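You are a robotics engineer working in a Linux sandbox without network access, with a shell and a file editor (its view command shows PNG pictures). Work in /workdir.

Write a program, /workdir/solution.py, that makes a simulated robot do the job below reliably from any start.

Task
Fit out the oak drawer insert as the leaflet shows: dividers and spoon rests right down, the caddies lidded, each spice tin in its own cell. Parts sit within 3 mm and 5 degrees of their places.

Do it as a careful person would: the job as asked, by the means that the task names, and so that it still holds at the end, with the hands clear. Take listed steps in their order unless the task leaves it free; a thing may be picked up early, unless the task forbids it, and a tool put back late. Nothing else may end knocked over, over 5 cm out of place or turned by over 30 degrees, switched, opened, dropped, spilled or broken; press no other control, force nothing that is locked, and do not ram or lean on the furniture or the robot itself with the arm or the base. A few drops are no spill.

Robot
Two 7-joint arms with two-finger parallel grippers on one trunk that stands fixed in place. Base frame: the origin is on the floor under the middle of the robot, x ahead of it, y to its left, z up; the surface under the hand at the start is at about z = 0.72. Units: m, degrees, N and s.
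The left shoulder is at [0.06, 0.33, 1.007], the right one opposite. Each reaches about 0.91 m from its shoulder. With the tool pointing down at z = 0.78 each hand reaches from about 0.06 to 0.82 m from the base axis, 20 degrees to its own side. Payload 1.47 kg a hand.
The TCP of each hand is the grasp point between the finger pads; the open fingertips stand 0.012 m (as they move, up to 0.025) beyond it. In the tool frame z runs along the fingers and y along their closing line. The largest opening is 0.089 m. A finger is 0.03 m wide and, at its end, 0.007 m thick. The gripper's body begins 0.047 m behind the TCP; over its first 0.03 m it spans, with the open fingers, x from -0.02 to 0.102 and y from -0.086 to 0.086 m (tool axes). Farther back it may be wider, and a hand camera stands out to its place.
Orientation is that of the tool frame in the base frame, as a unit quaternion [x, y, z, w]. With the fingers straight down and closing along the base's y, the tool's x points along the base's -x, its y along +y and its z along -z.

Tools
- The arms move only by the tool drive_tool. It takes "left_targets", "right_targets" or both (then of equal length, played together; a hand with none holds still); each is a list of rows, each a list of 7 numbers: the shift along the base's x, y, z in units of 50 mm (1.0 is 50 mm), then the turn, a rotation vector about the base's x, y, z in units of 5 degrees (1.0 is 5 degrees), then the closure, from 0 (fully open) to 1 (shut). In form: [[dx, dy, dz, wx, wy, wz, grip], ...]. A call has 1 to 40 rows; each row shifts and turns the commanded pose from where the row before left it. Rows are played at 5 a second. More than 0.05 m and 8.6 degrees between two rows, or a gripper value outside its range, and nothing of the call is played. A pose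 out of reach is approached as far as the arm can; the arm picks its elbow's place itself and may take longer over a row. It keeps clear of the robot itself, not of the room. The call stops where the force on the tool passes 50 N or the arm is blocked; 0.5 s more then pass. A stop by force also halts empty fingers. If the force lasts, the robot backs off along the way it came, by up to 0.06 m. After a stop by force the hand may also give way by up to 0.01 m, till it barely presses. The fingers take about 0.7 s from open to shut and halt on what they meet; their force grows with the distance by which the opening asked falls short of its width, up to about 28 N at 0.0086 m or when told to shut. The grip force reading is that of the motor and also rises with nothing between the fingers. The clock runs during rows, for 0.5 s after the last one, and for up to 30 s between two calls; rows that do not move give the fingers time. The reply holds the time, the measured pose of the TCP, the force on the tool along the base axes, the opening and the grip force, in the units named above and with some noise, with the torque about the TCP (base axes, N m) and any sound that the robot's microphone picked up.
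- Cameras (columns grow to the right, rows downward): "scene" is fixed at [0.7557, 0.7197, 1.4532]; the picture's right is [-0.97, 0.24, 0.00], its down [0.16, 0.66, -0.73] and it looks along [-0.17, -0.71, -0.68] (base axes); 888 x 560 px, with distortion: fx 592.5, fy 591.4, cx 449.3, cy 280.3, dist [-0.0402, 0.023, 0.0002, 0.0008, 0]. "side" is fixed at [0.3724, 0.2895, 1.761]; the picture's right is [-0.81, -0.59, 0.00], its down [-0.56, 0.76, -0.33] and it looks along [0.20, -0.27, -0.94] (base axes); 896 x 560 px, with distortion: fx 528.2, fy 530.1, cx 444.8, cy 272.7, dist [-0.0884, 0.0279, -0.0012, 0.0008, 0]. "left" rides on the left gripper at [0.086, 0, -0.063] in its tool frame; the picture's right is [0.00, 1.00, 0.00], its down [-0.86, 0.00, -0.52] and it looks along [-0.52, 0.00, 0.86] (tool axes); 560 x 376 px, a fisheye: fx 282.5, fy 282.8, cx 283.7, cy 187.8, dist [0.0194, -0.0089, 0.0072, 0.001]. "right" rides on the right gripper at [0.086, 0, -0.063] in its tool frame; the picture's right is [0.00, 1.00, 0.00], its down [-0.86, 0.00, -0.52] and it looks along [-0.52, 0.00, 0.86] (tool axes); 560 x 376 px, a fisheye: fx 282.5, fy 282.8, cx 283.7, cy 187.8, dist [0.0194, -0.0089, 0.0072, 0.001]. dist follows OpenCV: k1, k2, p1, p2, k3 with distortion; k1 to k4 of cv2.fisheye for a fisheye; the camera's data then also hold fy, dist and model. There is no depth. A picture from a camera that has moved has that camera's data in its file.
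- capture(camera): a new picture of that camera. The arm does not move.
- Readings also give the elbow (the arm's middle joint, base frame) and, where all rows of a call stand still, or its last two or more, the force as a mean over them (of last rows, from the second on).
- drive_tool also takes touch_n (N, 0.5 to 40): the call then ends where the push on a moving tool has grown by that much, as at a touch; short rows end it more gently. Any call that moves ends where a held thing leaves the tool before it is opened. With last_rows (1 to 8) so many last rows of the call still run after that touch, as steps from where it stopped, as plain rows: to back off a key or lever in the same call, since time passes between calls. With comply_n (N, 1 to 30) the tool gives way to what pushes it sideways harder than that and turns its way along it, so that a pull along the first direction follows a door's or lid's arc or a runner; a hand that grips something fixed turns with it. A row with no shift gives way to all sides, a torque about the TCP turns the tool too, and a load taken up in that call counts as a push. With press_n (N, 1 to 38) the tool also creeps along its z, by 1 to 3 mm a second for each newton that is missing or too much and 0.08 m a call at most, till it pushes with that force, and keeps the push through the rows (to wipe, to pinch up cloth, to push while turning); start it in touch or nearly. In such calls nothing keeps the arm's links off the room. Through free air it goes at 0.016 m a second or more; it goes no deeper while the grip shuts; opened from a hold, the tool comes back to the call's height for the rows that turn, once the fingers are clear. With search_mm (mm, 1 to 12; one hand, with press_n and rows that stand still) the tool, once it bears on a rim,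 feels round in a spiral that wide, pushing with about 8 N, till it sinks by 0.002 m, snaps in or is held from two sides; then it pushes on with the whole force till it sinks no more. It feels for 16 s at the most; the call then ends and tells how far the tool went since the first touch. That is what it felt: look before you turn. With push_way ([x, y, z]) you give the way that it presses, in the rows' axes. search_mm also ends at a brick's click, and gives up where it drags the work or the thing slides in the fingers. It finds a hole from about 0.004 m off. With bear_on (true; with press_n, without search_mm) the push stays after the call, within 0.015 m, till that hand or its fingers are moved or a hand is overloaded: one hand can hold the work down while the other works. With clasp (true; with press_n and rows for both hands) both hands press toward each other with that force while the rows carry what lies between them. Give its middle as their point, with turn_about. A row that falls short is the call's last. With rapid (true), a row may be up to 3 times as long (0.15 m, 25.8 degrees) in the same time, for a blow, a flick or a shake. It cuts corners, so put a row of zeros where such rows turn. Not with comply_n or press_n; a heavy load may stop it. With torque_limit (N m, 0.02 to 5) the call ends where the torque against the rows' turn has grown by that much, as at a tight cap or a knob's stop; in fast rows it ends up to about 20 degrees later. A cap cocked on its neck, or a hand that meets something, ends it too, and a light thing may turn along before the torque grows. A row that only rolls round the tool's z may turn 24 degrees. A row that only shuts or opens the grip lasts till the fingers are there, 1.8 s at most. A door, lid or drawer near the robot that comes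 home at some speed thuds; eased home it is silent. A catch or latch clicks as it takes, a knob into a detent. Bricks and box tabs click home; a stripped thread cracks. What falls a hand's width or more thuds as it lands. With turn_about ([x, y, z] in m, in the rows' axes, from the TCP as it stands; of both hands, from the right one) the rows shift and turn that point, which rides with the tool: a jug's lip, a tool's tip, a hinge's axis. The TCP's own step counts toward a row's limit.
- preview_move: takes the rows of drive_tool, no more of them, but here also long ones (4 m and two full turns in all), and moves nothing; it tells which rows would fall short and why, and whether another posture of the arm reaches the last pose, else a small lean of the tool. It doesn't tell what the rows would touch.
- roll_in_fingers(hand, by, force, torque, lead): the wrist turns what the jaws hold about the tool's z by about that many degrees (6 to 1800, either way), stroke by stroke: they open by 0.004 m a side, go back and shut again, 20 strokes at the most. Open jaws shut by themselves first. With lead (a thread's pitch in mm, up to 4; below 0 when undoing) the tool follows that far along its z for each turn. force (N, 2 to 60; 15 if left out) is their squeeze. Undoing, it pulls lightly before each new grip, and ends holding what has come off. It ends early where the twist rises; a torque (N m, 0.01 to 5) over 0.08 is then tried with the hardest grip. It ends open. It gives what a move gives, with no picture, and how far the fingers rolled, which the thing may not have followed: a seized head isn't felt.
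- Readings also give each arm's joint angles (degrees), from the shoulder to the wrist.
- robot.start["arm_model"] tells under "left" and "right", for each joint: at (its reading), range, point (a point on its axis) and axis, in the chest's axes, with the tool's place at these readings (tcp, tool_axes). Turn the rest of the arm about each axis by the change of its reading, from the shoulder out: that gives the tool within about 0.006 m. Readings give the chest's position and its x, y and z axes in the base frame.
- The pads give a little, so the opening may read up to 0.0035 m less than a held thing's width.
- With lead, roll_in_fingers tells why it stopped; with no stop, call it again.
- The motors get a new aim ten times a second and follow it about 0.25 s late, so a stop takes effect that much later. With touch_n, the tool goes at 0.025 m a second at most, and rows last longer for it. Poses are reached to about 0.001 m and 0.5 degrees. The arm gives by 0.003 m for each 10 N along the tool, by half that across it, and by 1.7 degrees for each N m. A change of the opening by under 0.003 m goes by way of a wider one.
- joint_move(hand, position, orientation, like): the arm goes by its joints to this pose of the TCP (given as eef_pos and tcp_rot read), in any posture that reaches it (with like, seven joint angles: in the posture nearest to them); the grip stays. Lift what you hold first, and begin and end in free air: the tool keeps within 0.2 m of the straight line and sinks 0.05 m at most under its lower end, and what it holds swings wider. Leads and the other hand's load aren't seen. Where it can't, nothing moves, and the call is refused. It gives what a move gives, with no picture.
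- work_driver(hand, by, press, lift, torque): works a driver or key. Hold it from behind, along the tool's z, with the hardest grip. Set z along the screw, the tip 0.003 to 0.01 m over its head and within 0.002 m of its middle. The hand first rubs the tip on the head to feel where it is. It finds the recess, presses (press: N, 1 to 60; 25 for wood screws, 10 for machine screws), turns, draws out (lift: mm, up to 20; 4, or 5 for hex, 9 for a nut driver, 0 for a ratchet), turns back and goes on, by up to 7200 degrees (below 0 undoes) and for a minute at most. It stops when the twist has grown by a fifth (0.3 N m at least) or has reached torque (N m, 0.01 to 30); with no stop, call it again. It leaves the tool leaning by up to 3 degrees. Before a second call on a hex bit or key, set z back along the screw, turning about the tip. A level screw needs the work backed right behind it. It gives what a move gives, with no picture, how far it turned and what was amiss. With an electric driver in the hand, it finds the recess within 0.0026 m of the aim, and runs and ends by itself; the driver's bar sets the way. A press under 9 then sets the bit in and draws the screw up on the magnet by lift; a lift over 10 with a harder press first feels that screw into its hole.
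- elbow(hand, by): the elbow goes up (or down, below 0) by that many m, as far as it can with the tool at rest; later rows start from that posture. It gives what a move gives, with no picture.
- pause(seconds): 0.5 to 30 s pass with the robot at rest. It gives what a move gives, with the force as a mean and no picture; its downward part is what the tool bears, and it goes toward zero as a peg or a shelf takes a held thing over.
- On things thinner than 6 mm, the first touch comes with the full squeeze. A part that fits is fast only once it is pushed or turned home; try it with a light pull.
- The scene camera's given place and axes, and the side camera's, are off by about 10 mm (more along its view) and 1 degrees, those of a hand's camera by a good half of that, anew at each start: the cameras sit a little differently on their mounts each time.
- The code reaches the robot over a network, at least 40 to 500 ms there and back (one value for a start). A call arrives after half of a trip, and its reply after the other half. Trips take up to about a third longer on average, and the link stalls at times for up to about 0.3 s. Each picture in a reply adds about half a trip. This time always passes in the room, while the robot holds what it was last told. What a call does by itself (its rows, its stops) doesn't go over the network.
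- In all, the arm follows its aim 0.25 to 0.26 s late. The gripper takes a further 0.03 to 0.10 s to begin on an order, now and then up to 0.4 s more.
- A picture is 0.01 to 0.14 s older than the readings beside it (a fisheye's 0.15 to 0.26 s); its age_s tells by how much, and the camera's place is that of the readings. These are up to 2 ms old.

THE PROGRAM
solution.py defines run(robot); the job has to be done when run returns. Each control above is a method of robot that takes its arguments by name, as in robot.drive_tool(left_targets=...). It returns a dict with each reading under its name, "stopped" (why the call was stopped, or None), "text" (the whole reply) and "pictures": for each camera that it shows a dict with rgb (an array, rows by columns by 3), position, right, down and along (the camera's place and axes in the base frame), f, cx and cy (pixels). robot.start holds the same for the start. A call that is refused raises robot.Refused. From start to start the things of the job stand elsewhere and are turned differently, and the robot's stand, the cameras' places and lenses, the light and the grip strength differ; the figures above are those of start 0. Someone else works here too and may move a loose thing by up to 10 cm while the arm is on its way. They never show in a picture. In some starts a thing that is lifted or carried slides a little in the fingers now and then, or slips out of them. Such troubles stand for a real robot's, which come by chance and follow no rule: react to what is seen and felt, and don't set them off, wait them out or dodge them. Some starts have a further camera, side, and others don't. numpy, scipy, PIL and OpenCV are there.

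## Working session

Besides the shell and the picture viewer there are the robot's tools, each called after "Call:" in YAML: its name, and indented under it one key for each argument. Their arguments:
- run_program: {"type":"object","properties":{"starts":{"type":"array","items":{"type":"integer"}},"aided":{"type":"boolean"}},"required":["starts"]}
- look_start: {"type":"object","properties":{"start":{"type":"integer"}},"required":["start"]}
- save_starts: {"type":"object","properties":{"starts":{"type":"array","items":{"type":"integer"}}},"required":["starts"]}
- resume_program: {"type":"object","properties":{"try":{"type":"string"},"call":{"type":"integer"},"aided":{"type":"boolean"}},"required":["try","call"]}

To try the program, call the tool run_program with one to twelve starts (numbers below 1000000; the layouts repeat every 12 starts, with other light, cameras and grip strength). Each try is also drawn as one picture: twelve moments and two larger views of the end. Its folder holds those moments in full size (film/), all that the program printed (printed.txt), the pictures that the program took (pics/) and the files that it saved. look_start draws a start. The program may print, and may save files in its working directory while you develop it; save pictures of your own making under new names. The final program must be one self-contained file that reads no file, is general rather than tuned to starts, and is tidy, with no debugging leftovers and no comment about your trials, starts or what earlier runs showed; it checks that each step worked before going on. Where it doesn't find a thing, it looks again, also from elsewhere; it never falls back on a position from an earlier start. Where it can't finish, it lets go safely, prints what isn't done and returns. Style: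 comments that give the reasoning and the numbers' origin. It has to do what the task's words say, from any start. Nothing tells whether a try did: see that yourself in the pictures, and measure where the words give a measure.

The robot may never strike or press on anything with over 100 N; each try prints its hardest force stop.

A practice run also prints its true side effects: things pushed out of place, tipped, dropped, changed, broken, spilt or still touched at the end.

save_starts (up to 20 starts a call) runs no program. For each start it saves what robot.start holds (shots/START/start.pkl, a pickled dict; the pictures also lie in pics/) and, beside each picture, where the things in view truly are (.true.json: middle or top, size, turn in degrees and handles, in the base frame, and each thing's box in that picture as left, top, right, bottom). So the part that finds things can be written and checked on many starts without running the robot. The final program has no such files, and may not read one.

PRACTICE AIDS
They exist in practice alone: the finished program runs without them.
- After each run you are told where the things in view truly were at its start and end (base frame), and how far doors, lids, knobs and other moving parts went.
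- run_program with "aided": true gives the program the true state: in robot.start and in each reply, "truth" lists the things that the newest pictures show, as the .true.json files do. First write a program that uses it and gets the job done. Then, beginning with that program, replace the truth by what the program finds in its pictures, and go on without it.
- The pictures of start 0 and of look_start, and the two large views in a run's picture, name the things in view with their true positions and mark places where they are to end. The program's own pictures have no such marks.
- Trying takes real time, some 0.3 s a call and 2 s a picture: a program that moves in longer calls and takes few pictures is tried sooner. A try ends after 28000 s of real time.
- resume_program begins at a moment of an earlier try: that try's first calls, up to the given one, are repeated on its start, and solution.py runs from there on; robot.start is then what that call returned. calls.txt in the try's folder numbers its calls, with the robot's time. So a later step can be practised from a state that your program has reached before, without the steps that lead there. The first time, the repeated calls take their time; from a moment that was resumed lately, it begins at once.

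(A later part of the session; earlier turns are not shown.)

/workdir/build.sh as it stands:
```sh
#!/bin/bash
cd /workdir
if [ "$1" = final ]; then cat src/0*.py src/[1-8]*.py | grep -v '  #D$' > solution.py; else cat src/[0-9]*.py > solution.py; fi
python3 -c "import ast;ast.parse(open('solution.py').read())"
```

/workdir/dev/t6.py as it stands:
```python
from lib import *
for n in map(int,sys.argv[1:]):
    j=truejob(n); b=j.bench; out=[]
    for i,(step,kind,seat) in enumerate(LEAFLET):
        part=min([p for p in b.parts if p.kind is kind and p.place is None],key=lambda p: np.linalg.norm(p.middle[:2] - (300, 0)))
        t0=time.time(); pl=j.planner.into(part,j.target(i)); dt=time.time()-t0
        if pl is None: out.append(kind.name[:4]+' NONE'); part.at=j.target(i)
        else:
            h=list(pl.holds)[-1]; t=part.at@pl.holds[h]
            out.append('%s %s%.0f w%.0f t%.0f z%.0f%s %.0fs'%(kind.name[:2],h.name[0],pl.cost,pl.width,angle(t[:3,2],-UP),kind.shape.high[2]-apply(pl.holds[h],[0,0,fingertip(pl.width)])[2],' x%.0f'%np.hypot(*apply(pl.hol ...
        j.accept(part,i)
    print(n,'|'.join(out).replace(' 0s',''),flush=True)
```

```bash
cd /workdir/dev; (timeout 400 python3 t6.py 0 1 2 3 4 5 > t6a.txt 2>&1 &); timeout 400 python3 t6.py 6 7 8 9 10 11 > t6b.txt 2>&1; sleep 8; cat t6a.txt t6b.txt | cut -c1-420; grep -c NONE t6a.txt t6b.txt; cd ..; ./build.sh final; awk 'length>120' solution.py; grep -n '#D\|log(\|inject\|open(' solution.py; wc -l solution.py; python3 -m pyflakes solution.py 2>&1 | head
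```

```text
0 lo r18 w8 t15 z19|lo r31 w8 t20 z19|cr l6 w8 t0 z22 3s|cr l6 w8 t0 z22 1s|sp l7 w20 t0 z30 3s|sp l6 w20 t0 z30 1s|sp l8 w20 t22 z13|ca r11 w58 t0 z10 1s|ca r11 w58 t0 z10 1s|li r11 w16 t15 z7 1s|li r11 w16 t8 z10|pe r9 w56 t0 z13 4s|pa r10 w56 t0 z13 x8 4s|th r9 w56 t0 z13 3s|cu r9 w56 t0 z13 4s
1 lo r15 w8 t15 z19|lo r31 w8 t20 z19|cr l6 w8 t0 z22 1s|cr l6 w8 t0 z22 1s|sp l6 w20 t0 z30 1s|sp l7 w20 t0 z30 1s|sp l7 w20 t0 z30 1s|ca r10 w58 t0 z10 1s|ca r11 w58 t0 z10 1s|li r11 w16 t15 z7|li r11 w16 t8 z10|pe r9 w56 t0 z13 3s|pa r10 w56 t0 z13 x8 5s|th r9 w56 t0 z13 3s|cu r9 w56 t0 z13 3s
2 lo r15 w8 t15 z19|lo r31 w8 t20 z19|cr l6 w8 t0 z22 1s|cr l6 w8 t0 z22 1s|sp l6 w20 t0 z30 1s|sp l6 w20 t0 z24 1s|sp l6 w20 t0 z30 1s|ca r12 w58 t8 z8 1s|ca r11 w58 t0 z10 1s|li r11 w16 t15 z7|li r11 w16 t8 z10|pe r9 w56 t0 z13 3s|pa r10 w56 t0 z13 x8 5s|th r9 w56 t0 z13 3s|cu r9 w56 t0 z13 3s
3 lo r15 w8 t15 z19|lo r31 w8 t20 z19|cr l7 w8 t15 z22 1s|cr l6 w8 t0 z22 1s|sp l7 w20 t0 z30 1s|sp l6 w20 t0 z30 1s|sp l7 w20 t8 z30 1s|ca r10 w58 t0 z10 1s|ca r12 w58 t0 z10 1s|li r11 w16 t15 z7|li r11 w16 t8 z10|pe r9 w56 t0 z13 3s|pa r10 w56 t0 z13 x8 4s|th r9 w56 t0 z13 3s|cu r9 w56 t0 z13 3s
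4 lo r15 w8 t15 z19|lo r31 w8 t20 z19|cr l6 w8 t0 z22 1s|cr l6 w8 t0 z22 1s|sp l6 w20 t0 z30 1s|sp l7 w20 t0 z30 1s|sp l6 w20 t0 z30 1s|ca r10 w58 t0 z10 1s|ca r12 w58 t0 z10 1s|li r11 w16 t15 z7|li r11 w16 t15 z7|pe r9 w56 t0 z13 3s|pa r10 w56 t0 z13 x8 4s|th r9 w56 t0 z13 3s|cu r9 w56 t0 z13 3s
5 lo r15 w8 t15 z19|lo r31 w8 t20 z19|cr l6 w8 t0 z22 1s|cr l6 w8 t0 z22 1s|sp l6 w20 t0 z30 1s|sp l6 w20 t0 z30 1s|sp l7 w20 t15 z30 1s|ca r10 w58 t0 z10 1s|ca r11 w58 t0 z10 1s|li r11 w16 t15 z7|li r11 w16 t8 z10|pe r9 w56 t0 z13 4s|pa r10 w56 t0 z13 x8 6s|th r9 w56 t0 z13 4s|cu r9 w56 t0 z13 5s
6 lo r16 w8 t15 z19|lo r31 w8 t20 z19|cr l7 w8 t15 z22 3s|cr l6 w8 t0 z22 1s|sp l7 w20 t0 z30 3s|sp l6 w20 t0 z24 1s|sp l6 w20 t0 z30 1s|ca r11 w58 t8 z8 1s|ca r11 w58 t0 z10 1s|li r11 w16 t15 z7 1s|li r11 w16 t15 z7|pe r9 w56 t0 z13 3s|pa r10 w56 t0 z13 x8 4s|th r9 w56 t0 z13 3s|cu r9 w56 t0 z13 3s
7 lo r15 w8 t15 z19|lo r31 w8 t20 z19|cr l6 w8 t8 z22 1s|cr l6 w8 t0 z22 1s|sp l6 w20 t0 z30 1s|sp l7 w20 t0 z30 1s|sp l8 w20 t15 z30|ca r10 w58 t0 z10 1s|ca r11 w58 t0 z10 1s|li r11 w16 t15 z7|li r11 w16 t8 z10|pe r9 w56 t0 z13 3s|pa r10 w56 t0 z13 x8 4s|th r9 w56 t0 z13 3s|cu r9 w56 t0 z13 4s
8 lo r18 w8 t10 z19|lo r31 w8 t20 z19|cr l7 w8 t15 z22 1s|cr l6 w8 t0 z22 1s|sp l7 w20 t8 z30 1s|sp l6 w20 t0 z30 1s|sp l6 w20 t0 z30 1s|ca r13 w58 t0 z10 1s|ca r11 w58 t0 z10 1s|li r11 w16 t15 z7|li r11 w16 t8 z10|pe r9 w56 t0 z13 3s|pa r10 w56 t0 z13 x8 4s|th r9 w56 t0 z13 3s|cu r9 w56 t0 z13 3s
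9 lo r15 w8 t15 z19|lo r31 w8 t20 z19|cr l6 w8 t8 z22 1s|cr l6 w8 t0 z22 1s|sp l7 w20 t0 z30 1s|sp l6 w20 t0 z30 1s|sp l6 w20 t8 z30 1s|ca r10 w58 t0 z10 1s|ca r12 w58 t0 z10 1s|li r11 w16 t15 z7|li r11 w16 t15 z7|pe r9 w56 t0 z13 3s|pa r10 w56 t0 z13 x8 4s|th r9 w56 t0 z13 3s|cu r9 w56 t0 z13 3s
10 lo r15 w8 t15 z19|lo r31 w8 t20 z19|cr l6 w8 t8 z22 1s|cr l6 w8 t0 z22 1s|sp l7 w20 t0 z30 1s|sp l6 w20 t0 z30 1s|sp l9 w20 t22 z23 1s|ca r11 w58 t0 z10 1s|ca r11 w58 t0 z10 1s|li r11 w16 t15 z7|li r11 w16 t15 z7|pe r9 w56 t0 z13 4s|pa r10 w56 t0 z13 x8 4s|th r9 w56 t0 z13 3s|cu r9 w56 t0 z13 4s
11 lo r15 w8 t15 z19|lo r31 w8 t20 z19|cr l7 w8 t8 z22 1s|cr l6 w8 t0 z22 1s|sp l6 w20 t0 z30 1s|sp l6 w20 t0 z30 1s|sp l7 w20 t8 z30 1s|ca r10 w58 t0 z10 1s|ca r12 w58 t8 z8 1s|li r11 w16 t15 z7|li r11 w16 t8 z10|pe r9 w56 t0 z13 4s|pa r10 w56 t0 z13 x8 6s|th r9 w56 t0 z13 4s|cu r9 w56 t0 z13 4s
t6a.txt:0
t6b.txt:0
2037 solution.py
python3.13: No module named pyflakes
```

```bash
cd /workdir; cat src/20_kit.py src/30_vision.py; cat dev/end023.py | head -30; cat keeppics; df -h /workdir | tail -1
```

```text
# ================================================================ the kit
# Sizes are measured on the parts. Each part's origin is the middle of its foot, with z up.
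# In the insert, u runs along its length toward the cells and v across it.

FLOOR, RIM = 12, 56                     # heights of the insert's floor and of its walls
CHANNEL_U, CHANNEL_DEPTH = -94.3, 6     # the channel in the floor that takes the spoon rests
LONG_V, CROSS_U = (-34.5, 34.5), (55, 124)      # grooves for the dividers
ROWS_V, CELLS_U = (-69, 0, 69), (89.5, 158.5)   # middles of the 61 mm cells between them
SLOT = 9                                # grooves and notches, for dividers 8 mm thick
PLUG = 6                                # depth of a lid's plug
RACK = 5                                # how high the dividers stand in their racks


def comb(stuff, length, thickness, z, slots, width):
    """The boxes of a board along x that are left between slots."""
    return [box(stuff, x, thickness, z) for x in between(length, slots, width)]


def notched(stuff, length, thickness, back, root, tip, slots, width):
    """A board that is solid from height back to root and notched from there to tip. The notches'
    mouths are chamfered, which a step of 1.1 mm stands for."""
    mouth = tip - 1.1 * np.sign(tip - root)
    return ([box(stuff, length, thickness, (back, root))]
            + comb(stuff, length, thickness, (root, mouth), slots, width)
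            + comb(stuff, length, thickness, (mouth, tip), slots, width + 2.2))


def insert_solids():
    """Floor, 6 mm walls, and a 4 mm lining whose gaps are the grooves."""
    solids = [box(OAK, 398, 219, (0, FLOOR - CHANNEL_DEPTH))]
    solids += comb(OAK, 398, 219, (FLOOR - CHANNEL_DEPTH, FLOOR), [CHANNEL_U], 22)
    for side in (-1, 1):
        solids += [box(OAK, 398, (103.5 * side, 109.5 * side), (0, RIM)),
                   box(OAK, (193 * side, 199 * side), 207, (0, RIM))]
        solids += comb(OAK, 386, (99.5 * side, 103.5 * side), (0, RIM), CROSS_U, SLOT)
        solids += [box(OAK, (189 * side, 193 * side), v, (0, RIM)) for v in between(199, LONG_V, SLOT)]
    return solids


def rack_solids(length, slots):
    """A rack for dividers of that length, which stand on its 5 mm plate in the slots of two bars."""
    width, end = np.ptp(slots) + 30, 0.38 * length
    return [box(OAK, 2 * end, width, (-RACK, 0))] + [box(OAK, (side * end, side * (end - 20)), y, (0, 14))
                                                     for side in (-1, 1) for y in between(width, slots, 10.5)]


def fingertip(opening):
    """How far the tips stand beyond the TCP: the fingers ride on 55 mm cranks, so the
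    12 mm given for the open hand grow to 25 mm as it shuts."""
    return np.sqrt(55 ** 2 - (opening / 2 - 9) ** 2) - 30


def finger_solids(opening, margin=0.0):
    """Both fingers in the tool frame: 30 mm wide and 7 mm thick, with a rib from 6 mm up, then a joint."""
    tip, pad = fingertip(opening), opening / 2
    steps = ((7, -margin, 6), (13, 6 - margin, 40), (30, 40 - margin, 75))
    return [box(GRIPPER, 30 + 2 * margin, (side * pad, side * (pad + thick + margin)), (tip - a, tip - b))
            for side in (-1, 1) for thick, a, b in steps]


def skin(solid, pitch):
    """Points all over the faces of a box."""
    axes = [np.linspace(a, b, int(np.ceil((b - a) / pitch)) + 1) for a, b in solid[2]]
    points = np.array(list(itertools.product(*axes)))
    return points[((points == points.min(0)) | (points == points.max(0))).any(1)]


@functools.lru_cache(None)
def hand_shape(opening):
    """The hand in the tool frame: fingers, knuckles, body, its side box, the camera and the wrist.
    Its points cover the surface, most closely near the tips."""
    solids = finger_solids(opening) + [
        box(GRIPPER, 40, 104 + 0.76 * opening, (fingertip(opening) - 55, -70)),
        box(GRIPPER, 76, 100, (-47, -140)), box(GRIPPER, (-55, -30), 36, (-78, -118)),
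        box(GRIPPER, (70, 105), 32, (-63, -97)), box(GRIPPER, 90, 90, (-140, -290))]
    shape = Shape(solids)
    shape.points = np.vstack([skin(s, 4 + (fingertip(opening) - s[2][2][1]) / 6) for s in solids])
    return shape


def spots(x=0, y=0, z=0):
    """All points with these coordinates, each of which may be a number or a list."""
    return np.array(list(itertools.product(*map(np.atleast_1d, (x, y, z)))), float)


def both_ways(*values):
    return sorted({sign * value for value in values for sign in (-1, 1)})


Grip = collections.namedtuple("Grip", "tool width flaw")            # tool: its pose in the part's frame
ALONG_X, ALONG_Y, ALONG_Z = (0, 0, 90), (0, 0, 0), (90, 0, 0)       # turns of y onto a closing line


class Kind:
    """A kind of part. period: the turn about z after which it is the same again.
    pinches: where the pads may go, as (closing line, width, places of the pads' middle)."""

    def __init__(self, name, shape, period, pinches=()):
        self.name, self.shape, self.period, self.pinches = name, shape, period, pinches
        self.stuffs = sorted(set(shape.stuff) - {STEEL})        # to spot it by: steel is as grey as the table
        self.symmetries = np.array([pose(rotation=turn(0, 0, yaw)) for yaw in range(0, 360, period)])

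    def grip(self, closing, width, middle, swing):
        """Pads about a point of the part, the tool swung about the closing line. Its flaw grows as
        the contact narrows and as it moves out along the part, and is inf for a grip that won't do."""
        rotation = turn(*closing) @ turn(0, 180 + swing, 0)
        tool = pose(middle + rotation[:, 2] * (8 - fingertip(width)), rotation)     # tips 8 mm past the point
        pad = apply(tool, skin(box(GRIPPER, 30, (width / 2 - 0.8,) * 2, (-10, fingertip(width))), 1.5))
        touching = pad[self.shape.distance(pad) < 0.5] @ turn(*closing)
        contact = np.ptp(touching, axis=0)[[0, 2]].min() if len(touching) else 0
        # Less contact than three rows of these points span is lost to a millimetre's error.
        if contact < 4.3 or self.shape.distance(apply(tool, hand_shape(width + 5).points)).min() < 1.2:
            return Grip(tool, width, np.inf)
        return Grip(tool, width, 60 / min(contact, 20) + abs(middle[0]) / 12)

    def grips(self):
        """All grips that will do. Near upright the swings are close, as reach is won there by the degree."""
        swings = both_ways(0, 8, 15, 22, 30, 45, 60, 75, 90, 105, 120, 135, 150, 165) + [180]
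        grips = [self.grip(closing, width, middle, swing)
                 for closing, width, middles in self.pinches for middle in middles for swing in swings]
        return [grip for grip in grips if np.isfinite(grip.flaw)]

    def lies(self):
        """The ways that a fallen part may lie, as rotations, those flat on a face first. They are
        22.5 degrees apart, and for a long part so close that its ends are within 8 mm of one."""
        steps = max(4, round(self.shape.size[0] / 20))
        turns = itertools.product(np.arange(16) * 22.5, np.arange(-steps, steps + 1) * 90 / steps)
        lies = []
        for roll, pitch in sorted(turns, key=lambda t: t[0] % 90 + t[1] % 90):
            lie = turn(0, pitch, 0) @ turn(roll, 0, 0)
            known = [(self.symmetries[:, :3, :3] @ other[2] @ lie[2]).max() for other in lies]
            if np.ptp(self.shape.corners @ lie[2]) < 120 and max(known, default=0) < np.cos(np.radians(60 / steps)):
                lies.append(lie)
        return lies

    def flips(self):
        """The turns about its middle that leave the part's outline much the same, though not the part."""
        size, middle, flips = self.shape.size, pose(self.shape.middle), [np.eye(4)]
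        for rotation in Rotation.create_group("O").as_matrix():
            flip = middle @ pose(rotation=rotation) @ inverse(middle)
            alike = np.abs(np.abs(rotation) @ size - size).max() < 10
            if alike and min(self.mismatch(flip, known)[1] for known in flips) > 45:
                flips.append(flip)
        return flips[1:]

    def mismatch(self, at, other):
        """Distance between the middles and angle between two poses, which may differ by a symmetry."""
        change = inverse(other) @ at
        twist = wrapped(turn_vector(change[:3, :3])[2], self.period) if self.period >= 90 else 0
        shift = apply(change, self.shape.middle) - self.shape.middle
        return np.linalg.norm(shift), np.hypot(twist, angle(change[:3, 2], UP))


# Each kind's first pinch is the usual one; the others are for tight spots and for fallen parts.
# Points at or beyond a part's top make for shallow grips, whose tips stay above the insert's rim.
FLAT = (0, 5.5, 8, 11, 14)              # pads on a lying board, with the tips clear of what it lies on
ENDWISE = (ALONG_Z, (-90, 0, 0))        # closing on a part's foot and top, either way round
INSERT = Kind("insert", Shape(insert_solids(), 4), 360)
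LONG = Kind("long divider", Shape(notched(OAK, 384, 8, 0, 22, 44, CROSS_U, SLOT), 3), 360,
            [(closing, 8, spots(both_ways(0, 35, 85), z=(14, 30))) for closing in (ALONG_Y, (0, 0, 180))]
            + [(closing, 44, spots(both_ways(0, 35, 85), both_ways(*FLAT), 22)) for closing in ENDWISE])
CROSS = Kind("cross divider", Shape(notched(OAK, 205, 8, 44, 22, 0, LONG_V, SLOT), 2), 180,
             [(ALONG_Y, 8, spots(both_ways(0, 60, 85), z=(14, 30)))]
             + [(closing, 44, spots(both_ways(0, 60, 85, 100), FLAT, 22)) for closing in ENDWISE])
REST = Kind("spoon rest", Shape(notched(WALNUT, 58.8, 19.5, 0, 35, 50, (-18, 0, 18), 7.2), 2), 180,
            [(ALONG_Y, 19.5, np.r_[spots(both_ways(0, 18), z=(14, 28, 34, 44)), spots(z=(-3.4, 53.4)),
                                   spots(both_ways(26), z=22)]),
             (ALONG_X, 58.8, np.r_[spots(0, both_ways(0, 5, 10), (10, 22, 42)), spots(z=(-3.4, 53.4))])]
            + [(closing, 50, np.r_[spots(0, (0, 5, 10), 25), spots(both_ways(26), z=25)]) for closing in ENDWISE])
CADDY = Kind("caddy", Shape([box(WALNUT, 58, 58, (0, 5))]
                            + [box(WALNUT, 58, (24 * s, 29 * s), (5, 58)) for s in (-1, 1)]
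                            + [box(WALNUT, (24 * s, 29 * s), 48, (5, 58)) for s in (-1, 1)], 2), 90,
             [(ALONG_Y, 58, np.r_[spots(z=(2, 16, 30, 42, 54, 56, 58)), spots(both_ways(14, 27), z=29)])]
             + [(closing, 58, spots((0, 14, 27), z=29)) for closing in ENDWISE])
LID = Kind("lid", Shape([box(OAK, 47, 47, (0, PLUG)), box(OAK, 58, 58, (PLUG, 12)),
                         disc(WALNUT, 15.7, (12, 25.6))], 2), 90,
           [((0, 0, yaw), 16, spots(z=(22, 24, 26, 27.5))) for yaw in (0, 45)]
           + [(ALONG_Y, 58, spots(both_ways(0, 14, 27), z=(0, 6, 12)))])
TINS = {name: Kind(name + " tin", Shape([disc(STEEL, 52, (0, 1)), disc(STEEL, 54, (1, 48)),
                                         disc(colour, 56, (48, 61)), disc(colour, 54, (61, 62))], 2), 15,
                   [(ALONG_Y, 56, spots(both_ways(0, 8), z=(44, 54, 57, 60.5))), (ALONG_Y, 54, spots(z=(4, 16, 28)))]
                   + [(closing, 62, spots((0, 14, 24), z=31)) for closing in ENDWISE])
        for name, colour in (("pepper", BLACK), ("paprika", RED), ("thyme", GREEN), ("curry", YELLOW))}

# The leaflet's steps: each part's place in the insert. Seen with the cells to the right, the
# caddies fill the far row, pepper and paprika the middle one, thyme and curry the near one.
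# The tins' step counts as two here: the middle row is checked while fingers still fit in beside it.
Place = collections.namedtuple("Place", "step kind seat")
ACROSS = turn(0, 0, 90)
LEAFLET = ([Place(2, LONG, pose((0, v, FLOOR))) for v in LONG_V]
           + [Place(3, CROSS, pose((u, 0, FLOOR), ACROSS)) for u in CROSS_U[::-1]]
           + [Place(4, REST, pose((CHANNEL_U, v, FLOOR - CHANNEL_DEPTH), ACROSS)) for v in ROWS_V[::-1]]
           + [Place(5, CADDY, pose((u, ROWS_V[2], FLOOR))) for u in CELLS_U]
           + [Place(6, LID, pose((u, ROWS_V[2], FLOOR + 58 - PLUG))) for u in CELLS_U]
           + [Place(8 - row, TINS[name], pose((CELLS_U[column], ROWS_V[row], FLOOR))) for name, column, row
              in (("pepper", 0, 1), ("paprika", 1, 1), ("thyme", 0, 0), ("curry", 1, 0))])


# ================================================================ seeing

def ramp(value, zero, one):
    """A soft threshold, from 0 to 1."""
    return np.clip((value - zero) / (one - zero), 0, 1)


def likeness(rgb):
    """How much each white-balanced colour looks like each stuff, from 0 to 1 (last axis).

    Hue hardly changes with the light: red 4, walnut 19, oak 31, yellow 43, green 121 degrees.
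    Oak and yellow both drift up a few degrees with brightness, and so does their border.
    """
    hsv = cv2.cvtColor(rgb.reshape(1, -1, 3), cv2.COLOR_RGB2HSV).reshape(rgb.shape)
    hue, saturation, value = (hsv[..., 0] + 60) % 360 - 60, hsv[..., 1], hsv[..., 2]
    tinted = ramp(saturation, 0.14, 0.3)
    murky = ramp(value, 22, 10)                 # too dark to have a hue
    brown = tinted * ramp(hue, -15, -3)
    pale = ramp(hue, 22.5, 26)
    golden = ramp(hue - 0.025 * value, 32, 35)
    red = brown * ramp(hue, 13, 9) * ramp(value, 50, 75)
    grey = np.maximum(1 - tinted, murky)
    return np.stack([grey, brown * pale * (1 - golden),
                     np.maximum((brown * (1 - pale) - red) * ramp(value, 160, 125), murky), red,
                     ramp(saturation, 0.1, 0.22) * ramp(hue, 70, 95) * ramp(hue, 180, 155),
                     tinted * ramp(hue - 0.025 * value, 28, 33) * ramp(hue, 65, 55) * ramp(value, 45, 70),
                     np.maximum(grey * ramp(value, 135, 95), ramp(value, 50, 35)), np.maximum(grey, 0.6), grey], -1)


def grain(rgb):
    """The change from pixel to pixel that is no edge: some 2 grey levels of noise, and 3 percent of shading."""
    return 2.5 + 0.03 * np.linalg.norm(rgb, axis=-1)


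def gradient_products(rgb):
    """The products of a picture's slopes along its columns and rows, summed over the colours."""
    dx, dy = (cv2.Sobel(rgb, cv2.CV_32F, *order, scale=1 / 8) for order in ((1, 0), (0, 1)))
    return (dx * dx).sum(2), (dy * dy).sum(2), (dx * dy).sum(2)


def camera_pose(picture):
    axes = np.array([picture[key] for key in ("right", "down", "along")]).T
    return pose(1000 * np.array(picture["position"]), Rotation.from_matrix(axes).as_matrix())


class View:
    """One picture of a hand's fisheye camera. Its mount is the hand's, which calibrate() refines."""

    def __init__(self, picture, hand):
        self.given, self.hand = camera_pose(picture), hand
        self.focal = np.array([picture["f"], picture["fy"]])
        self.centre = np.array([picture["cx"], picture["cy"]])
        self.bend = [*np.array(picture["dist"])[::-1], 1]
        self.fingers = Thing(Shape(finger_solids(hand.opening, margin=1.5)), hand.at)
        rgb = cv2.GaussianBlur(np.asarray(picture["rgb"], np.float32), (0, 0), 0.6)
        # The table top and the fingers are grey: they give the white balance.
< truncated lines 260-380 >
...= ramp(peak / grain(rgb[:, 4:-4]), 0.5, 2.0) * ((peak >= before) & (peak > after))
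        looks, rows = likeness(rgb), np.arange(len(rgb))
        for stuff, part in zip(self.sides, (slice(None, -8), slice(8, None))):
            # Something that isn't modelled may lie behind the thing: only its own colour is a must.
            doubt = np.where(stuff == self.own, 0.0, 0.35)[:, None]
            self.quality *= doubt + (1 - doubt) * looks[rows, part, stuff]
        self.offsets[self.quality == 0] = 1e3

    def motion(self, pivot):
        """Pixels along each normal for a shift (mm) and a turn about the pivot (degrees)."""
        return np.hstack([self.gain, np.radians(np.cross(self.points - pivot, self.gain))])

    def match(self, expected, blur):
        """For each point the best step near where it is expected, and how good that is."""
        merit = self.quality * np.exp(-0.5 * ((self.offsets - expected[:, None]) / (blur * self.slack[:, None])) ** 2)
        best = np.arange(len(merit)), merit.argmax(1)
        return self.offsets[best], merit[best]


def edges_of(thing, views, scene, reach):
    """A thing's edges, give or take reach mm, in each view that shows enough of them."""
    return [e for e in (Edges(view, thing, scene, reach) for view in views) if len(e.points) >= 8]


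def align(edges, motions, doubt, offset, blurs):
    """The step that brings model edges onto picture edges: least squares, with outliers weighted
    down ever more tightly. doubt (one sigma) holds offset + step near zero where nothing shows."""
    step, prior = np.zeros(len(doubt)), np.diag(np.asarray(doubt, float) ** -2)
    for blur in blurs:
        matrix, vector = prior.copy(), -prior @ offset
        for e, motion in zip(edges, motions):
            found, merit = e.match(motion @ step, blur)
            weighted = motion.T * (merit * e.weight / max(blur, 1) / e.slack ** 2)
            matrix += weighted @ motion
            vector += weighted @ found
        step = np.linalg.solve(matrix, vector)
    return step


def coarse_step(edges, motions, limits):
    """The best step on a grid within +-limits, for the up to three freedoms with a limit."""
    steps = 14 if np.count_nonzero(limits) > 1 else 60
    grid = np.float32(list(itertools.product(*(np.linspace(-m, m, steps + 1) if m else [0] for m in limits))))
    score = np.zeros(len(grid))
    for e, motion in zip(edges, motions):
        rows = np.arange(0, len(motion), 1 + len(motion) * len(edges) // 700)
        slack = max(1.0, np.median(np.abs(motion) @ limits) / steps)       # half a grid cell, in pixels
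        quality = ndimage.gaussian_filter1d(
            ndimage.maximum_filter1d(e.quality[rows], int(2 * slack) + 1), slack) * e.weight[rows, None]
        column = np.rint(2 * grid @ np.float32(motion[rows].T) + quality.shape[1] // 2).astype(int)
        column = np.clip(column + 1, 0, quality.shape[1] + 1)
        score += np.pad(quality, ((0, 0), (1, 1)))[np.arange(len(rows)), column].sum(1)
    return grid[score.argmax()].astype(float)


def support(thing, views, scene):
    """The share of the thing's visible edges that the pictures bear out, and how many there are."""
    edges = edges_of(thing, views, scene, 0)
    total = sum(e.weight.sum() for e in edges)
    return sum(e.match(np.zeros(len(e.points)), 1.3)[1] @ e.weight for e in edges) / (total + 5), total


def fit(thing, views, scene, doubt, search=None, axes=np.eye(3)):
    """Move a thing's pose onto its edges in the views, and return its support there.

    doubt and search give shifts and turns along the columns of axes: how uncertain the present
    pose is, and how far to try on a grid as well. Parallel edges make for false fits, so one from
    the grid has to be clearly better than the one near by.
    """
    basis, start, results = np.kron(np.eye(2), axes), thing.at, []

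    def look(reach):
        edges = edges_of(thing, views, scene, reach)
        return edges, [e.motion(thing.middle) @ basis for e in edges]

    for wide in (False, True) if search else (False,):
        thing.at, moved = start, np.zeros(6)
        if wide:
            levers = np.cross((thing.corners - thing.middle)[:, None], (axes * np.radians(search[3:])).T)
            reach = np.linalg.norm(search[:3]) + np.linalg.norm(levers, axis=2).max()
            thing.at = nudged(thing.at, basis @ coarse_step(*look(reach), np.array(search)), thing.middle)
        for reach, blurs in ((3, (3, 2, 1.5, 1)), (0, (1.5, 1, 0.8, 0.8))):
            step = align(*look(reach), doubt, moved, blurs)
            thing.at, moved = nudged(thing.at, basis @ step, thing.middle), moved + step
        results.append((support(thing, views, scene)[0], thing.at))
    score, thing.at = results[-1] if results[-1][0] > results[0][0] + 0.08 else results[0]
    return score


def gape(at, views, scene):
    """How clearly the top of a caddy at a pose shows as open (up to 1) or as closed (down to -1).

    Edges don't tell: it is a cube, and the joints on its sides pass for a rim. But just inside the
    true rim it is 2.4 to 9 times darker than on it, where shading makes for 1.5 times at most.
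    """
    points = apply(at, [np.vstack([spots(x, np.arange(-16, 17, 4), 58) @ turn(0, 0, yaw) for yaw in range(0, 360, 90)])
                        for x in (26.5, 19)])
    votes = []
    for view in views:
        sight, pixels = points - view.frame[:3, 3], view.project(points)
        depth, _ = cast([view.fingers] + scene, view.frame[:3, 3], unit(sight).reshape(-1, 3))
        rgb = view.colours(pixels)
        shown = (((depth.reshape(2, -1) > np.linalg.norm(sight, axis=2)) & view.covers(pixels)).all(0)
                 & (unit(sight[0]) @ at[:3, 2] < -0.2) & (np.linalg.norm(pixels[0] - pixels[1], axis=1) > 4)
                 & (likeness(rgb)[0, :, WALNUT] > 0.5))
        rim, inside = rgb[:, shown].mean(2) + 5
        votes += list(2 * ramp(rim / inside, 1.3, 2.3) - 1)
    return sum(votes) / (len(votes) + 10)


def calibrate(insert, views, scene, hands):
    """Fit the insert's pose, height included, together with each camera's error on its mount
    (some 5 mm and 0.6 degrees). Views with the hand turned and tilted tell the two apart."""
    doubt = [10, 10, 10, 0.001, 0.001, 10] + [5, 5, 10, 0.6, 0.6, 0.6] * len(hands)
    moved = np.zeros(len(doubt))
    for reach, blurs in ((12, (8, 8, 6, 6, 4, 4)), (6, (4, 3, 3, 2, 2)), (3, (2, 1.5, 1, 1)), (0, (1, 0.8, 0.8))):
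        edges, motions = edges_of(insert, views, scene, reach), []
        for e in edges:
            frame = e.view.frame
            own = -e.motion(frame[:3, 3]) @ np.kron(np.eye(2), frame[:3, :3])
            motions.append(np.hstack([e.motion(insert.middle)] + [own * (e.view.hand is h) for h in hands]))
        step = align(edges, motions, doubt, moved, blurs)
        moved += step
        insert.at = nudged(insert.at, step[:6], insert.middle)
        for hand, change in zip(hands, step[6:].reshape(-1, 6)):
            hand.mount_error = hand.mount_error @ pose(change[:3], turn(*change[3:]))
    return support(insert, views, scene)[0]


PITCH, LAYER, BEARINGS = 2.5, 5.0, 12   # plan views: mm to a pixel, mm between them, edge directions


def plan_edges(views, outlines, grid, height, scene):
    """Edges of one stuff on a level plane, as a mean over views: those that truly lie at that
    height fall on one another, all others are smeared by parallax. Each is a vector at twice its
    normal's bearing, of length 1 where it is clear, so that crossing edges and grain cancel out."""
    points = np.dstack([grid, np.full(grid.shape[:2], height)])
    total, count = np.zeros(grid.shape, np.float32), np.full(grid.shape[:2], 0.5, np.float32)
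    for view, outline in zip(views, outlines):
        sight = points[::3, ::3] - view.frame[:3, 3]
        clear = (-unit(sight)[..., 2] > 0.55) & view.covers(view.project(points[::3, ::3]))
        depth, _ = cast([view.fingers] + scene, view.frame[:3, 3], unit(sight[clear]))
        clear[clear] = depth > np.linalg.norm(sight[clear], axis=1) + 3
        if not clear.any():
            continue
        window = ndimage.find_objects(clear.astype(int))[0]
        patch = tuple(slice(3 * s.start, 3 * s.stop) for s in window)
        pixels = np.float32(view.project(points[patch]))
        clear = np.kron(clear[window], np.ones((3, 3), np.float32))[:len(pixels), :pixels.shape[1]]
        xx, yy, xy = gradient_products(view.colours(pixels))
        strength = clear * cv2.remap(outline, pixels, None, cv2.INTER_LINEAR)
        total[patch] += np.dstack([xx - yy, 2 * xy]) * (strength / (xx + yy + 1))[..., None]
        count[patch] += clear * view.novelty(pixels)
    return cv2.GaussianBlur(total / count[..., None], (0, 0), 0.7)


def edges_from_above(kind, lie):
    """A pose with the part turned by lie, centred, and its lowest point at 0; and up to 70 points of
    the edges that show from above and run about level, with their bearings and stuffs. Each stuff
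    gets an equal share: among oak things a lid's small walnut knob tells more than its board."""
    shape = kind.shape
    at = pose([*-(lie @ shape.middle)[:2], -(shape.points @ lie[2]).min()], lie)
    points, tangents, rising = apply(at, shape.points), shape.tangents @ lie.T, shape.normals @ lie[2]
    sky = 1e5 * UP
    depth, _ = cast([Thing(shape, at)], sky, unit(points - sky))
    shown = (np.where(shape.smooth, rising.prod(1) < 1e-9, rising.max(1) > 0.1)
             & (np.abs(tangents[:, 2]) < 0.75) & (depth > np.linalg.norm(points - sky, axis=1) - 5))
    shuffled = np.random.default_rng(0).permutation(np.flatnonzero(shown))
    some = np.hstack([shuffled[shape.edge_stuff[shuffled] == stuff][:70 // len(kind.stuffs)] for stuff in kind.stuffs])
    return at, points[some], bearing(tangents[some]), shape.edge_stuff[some]


def proposals(kind, lies, level, rises, views, area, scene):
    """Likely poses of a part, best first. Each lie is tried at every yaw, at every place in the
    area, and on a level as well as up to rises layers above it."""
    models = [model for model in (edges_from_above(kind, lie) for lie in lies) if len(model[1]) >= 10]
    every = np.vstack([model[1] for model in models])
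    radius = np.linalg.norm(every[:, :2], axis=1).max()
    margin = int(radius / PITCH) + 2
    columns, rows = (np.diff(area, axis=0)[0] / PITCH).astype(int)
    grid = area[0] + PITCH * np.stack(np.meshgrid(*(np.arange(-margin, n + margin) for n in (columns, rows))), -1)
    layers = {int(k) + rise for k in np.rint(every[:, 2] / LAYER) for rise in range(rises + 1)}
    doubled, evidence, found = 2 * np.pi * np.arange(BEARINGS) / BEARINGS, {}, []
    for stuff in kind.stuffs:
        outlines = [view.outlines(stuff) for view in views]
        evidence[stuff] = np.zeros((BEARINGS, max(layers) + 1, *grid.shape[:2]), np.int16)
        # Scaled by 200, a sum over 70 points still fits 16 bits. The sign turns normals into tangents.
        for k in layers:
            seen = plan_edges(views, outlines, grid, level + LAYER * k, scene)
            evidence[stuff][:, k] = -200 * np.einsum("rcv,vb->brc", seen, [np.cos(doubled), np.sin(doubled)])
    for at, points, bearings, stuffs in models:
        # A step of the yaw moves the far end by 6 mm.
        for yaw in spread(0, kind.period if abs(at[2, 2]) > 0.999 else 360, min(10, 340 / radius)):
            cells = np.rint(points @ turn(0, 0, yaw).T / (PITCH, PITCH, LAYER)).astype(int) + (margin, margin, 0)
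            score = np.zeros((rises + 1, rows, columns), np.int16)
            sectors = np.rint((bearings + yaw) * BEARINGS / 180).astype(int) % BEARINGS
            for (x, y, z), sector, stuff in zip(cells, sectors, stuffs):
                score += evidence[stuff][sector, z:z + rises + 1, y:y + rows, x:x + columns]
            for _ in range(3):
                z, y, x = np.unravel_index(score.argmax(), score.shape)
                place = (*(area[0] + PITCH * np.array([x, y])), level + LAYER * z)
                found.append((score[z, y, x] / (len(cells) + 10), pose(place, turn(0, 0, yaw)) @ at))
                score[:, max(0, y - 6):y + 7, max(0, x - 6):x + 7] = -9999
    log("proposals", kind.name, len(found) // 3)  #D
    return [at for _, at in sorted(found, key=lambda proposal: -proposal[0])]
from q6 import *
D={
115:"581 5 -98|547 10 -98|615 0 -98|574 -49 -8|564 -118 -8|663 89 -8|594 98 -8|527 108 -8|570 -83 0|558 -152 0|501 -74 0|491 -141 0|637 -92 -98|628 -161 -98|638 -93 -98|628 -161 -98",
116:"600 -10 -95|565 -7 -95|634 -13 -95|595 -64 -5|589 -133 -5|678 78 -5|609 84 -5|539 91 -5|592 -99 0|586 -166 0|523 -92 0|516 -161 0|661 -104 -95|654 -173 -5|661 -104 -95|655 -173 -95",
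117:"549 -22 -94|515 -20 -94|583 -24 -94|545 -77 -4|541 -146 -4|624 69 -3|556 72 -4|485 77 -4|543 -111 0|540 -180 0|473 -107 0|470 -176 0|612 -116 -93|608 -184 -3|613 -115 -93|608 -185 -93",
118:"546 -17 -94|512 -15 -94|581 -20 -94|543 -72 -4|538 -141 -4|621 72 -4|552 77 -4|484 82 -4|540 -106 0|536 -174 0|472 -101 0|467 -170 0|610 -110 -93|604 -180 -94|611 -109 -93|604 -180 -94",
119:"571 -1 -81|538 -6 -81|606 5 -81|580 -55 9|591 -123 9|624 104 9|556 92 9|489 81 9|587 -89 0|596 -157 0|517 -100 0|528 -168 0|655 -78 -80|666 -147 -81|654 -79 -80|666 -146 -81",
120:"571 -1 -104|538 7 -104|605 -10 -104|558 -55 -14|541 -122 -14|661 73 -14|594 90 -14|528 107 -14|550 -89 0|533 -156 0|482 -71 0|466 -140 0|617 -106 -104|599 -173 -104|617 -107 -104|600 -173 -104",
121:"565 16 -97|530 20 -97|599 12 -96|559 -38 -6|551 -107 -7|576 110 -7|645 102 -6|506 118 -7|555 -73 0|547 -141 0|485 -64 0|478 -133 0|623 -80 -97|615 -148 -97|623 -80 -97|615 -149 -97",
122:"551 10 -100|517 15 -100|585 4 -100|542 -45 -10|530 -113 -10|635 91 -9|567 102 -10|499 114 -10|538 -79 0|525 -147 0|469 -67 0|456 -136 0|605 -90 -100|592 -158 -100|606 -90 -100|593 -158 -100",
123:"577 -3 -85|543 -6 -85|611 -1 -85|582 -58 5|587 -127 5|638 96 5|570 90 5|501 85 5|585 -93 0|590 -162 0|515 -99 0|521 -167 0|653 -88 -85|659 -156 -86|653 -88 -85|659 -156 -86",
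124:"555 -5 -104|521 3 -104|588 -14 -104|541 -59 -14|524 -125 -14|646 69 -14|579 86 -14|512 103 -14|533 -91 0|515 -158 0|466 -74 0|448 -141 0|600 -108 -104|583 -176 -104|599 -109 -104|582 -176 -104",
125:"548 3 -97|514 7 -97|582 -2 -97|541 -52 -7|532 -120 -8|630 87 -8|561 96 -7|493 105 -7|537 -86 0|528 -155 0|468 -77 0|459 -145 0|606 -94 -97|596 -164 -8|606 -95 -97|597 -164 -98",
126:"591 12 -83|557 8 -83|626 16 -83|598 -42 7|606 -111 7|649 114 7|581 107 7|512 98 7|602 -76 0|611 -145 0|534 -84 0|542 -153 0|671 -68 -83|679 -136 -83|670 -68 -83|678 -136 -83"}
if __name__=='__main__': check(D)
#!/bin/bash
# keep the pictures of tries, which are pruned from runs/ later
for r in /workdir/runs/$1*; do mkdir -p /workdir/dev/keep/$(basename $r); cp -rl $r/pics /workdir/dev/keep/$(basename $r)/ 2>/dev/null || cp -r $r/pics /workdir/dev/keep/$(basename $r)/; done
/dev/vda        252G  9.9G   72G  13% /
```

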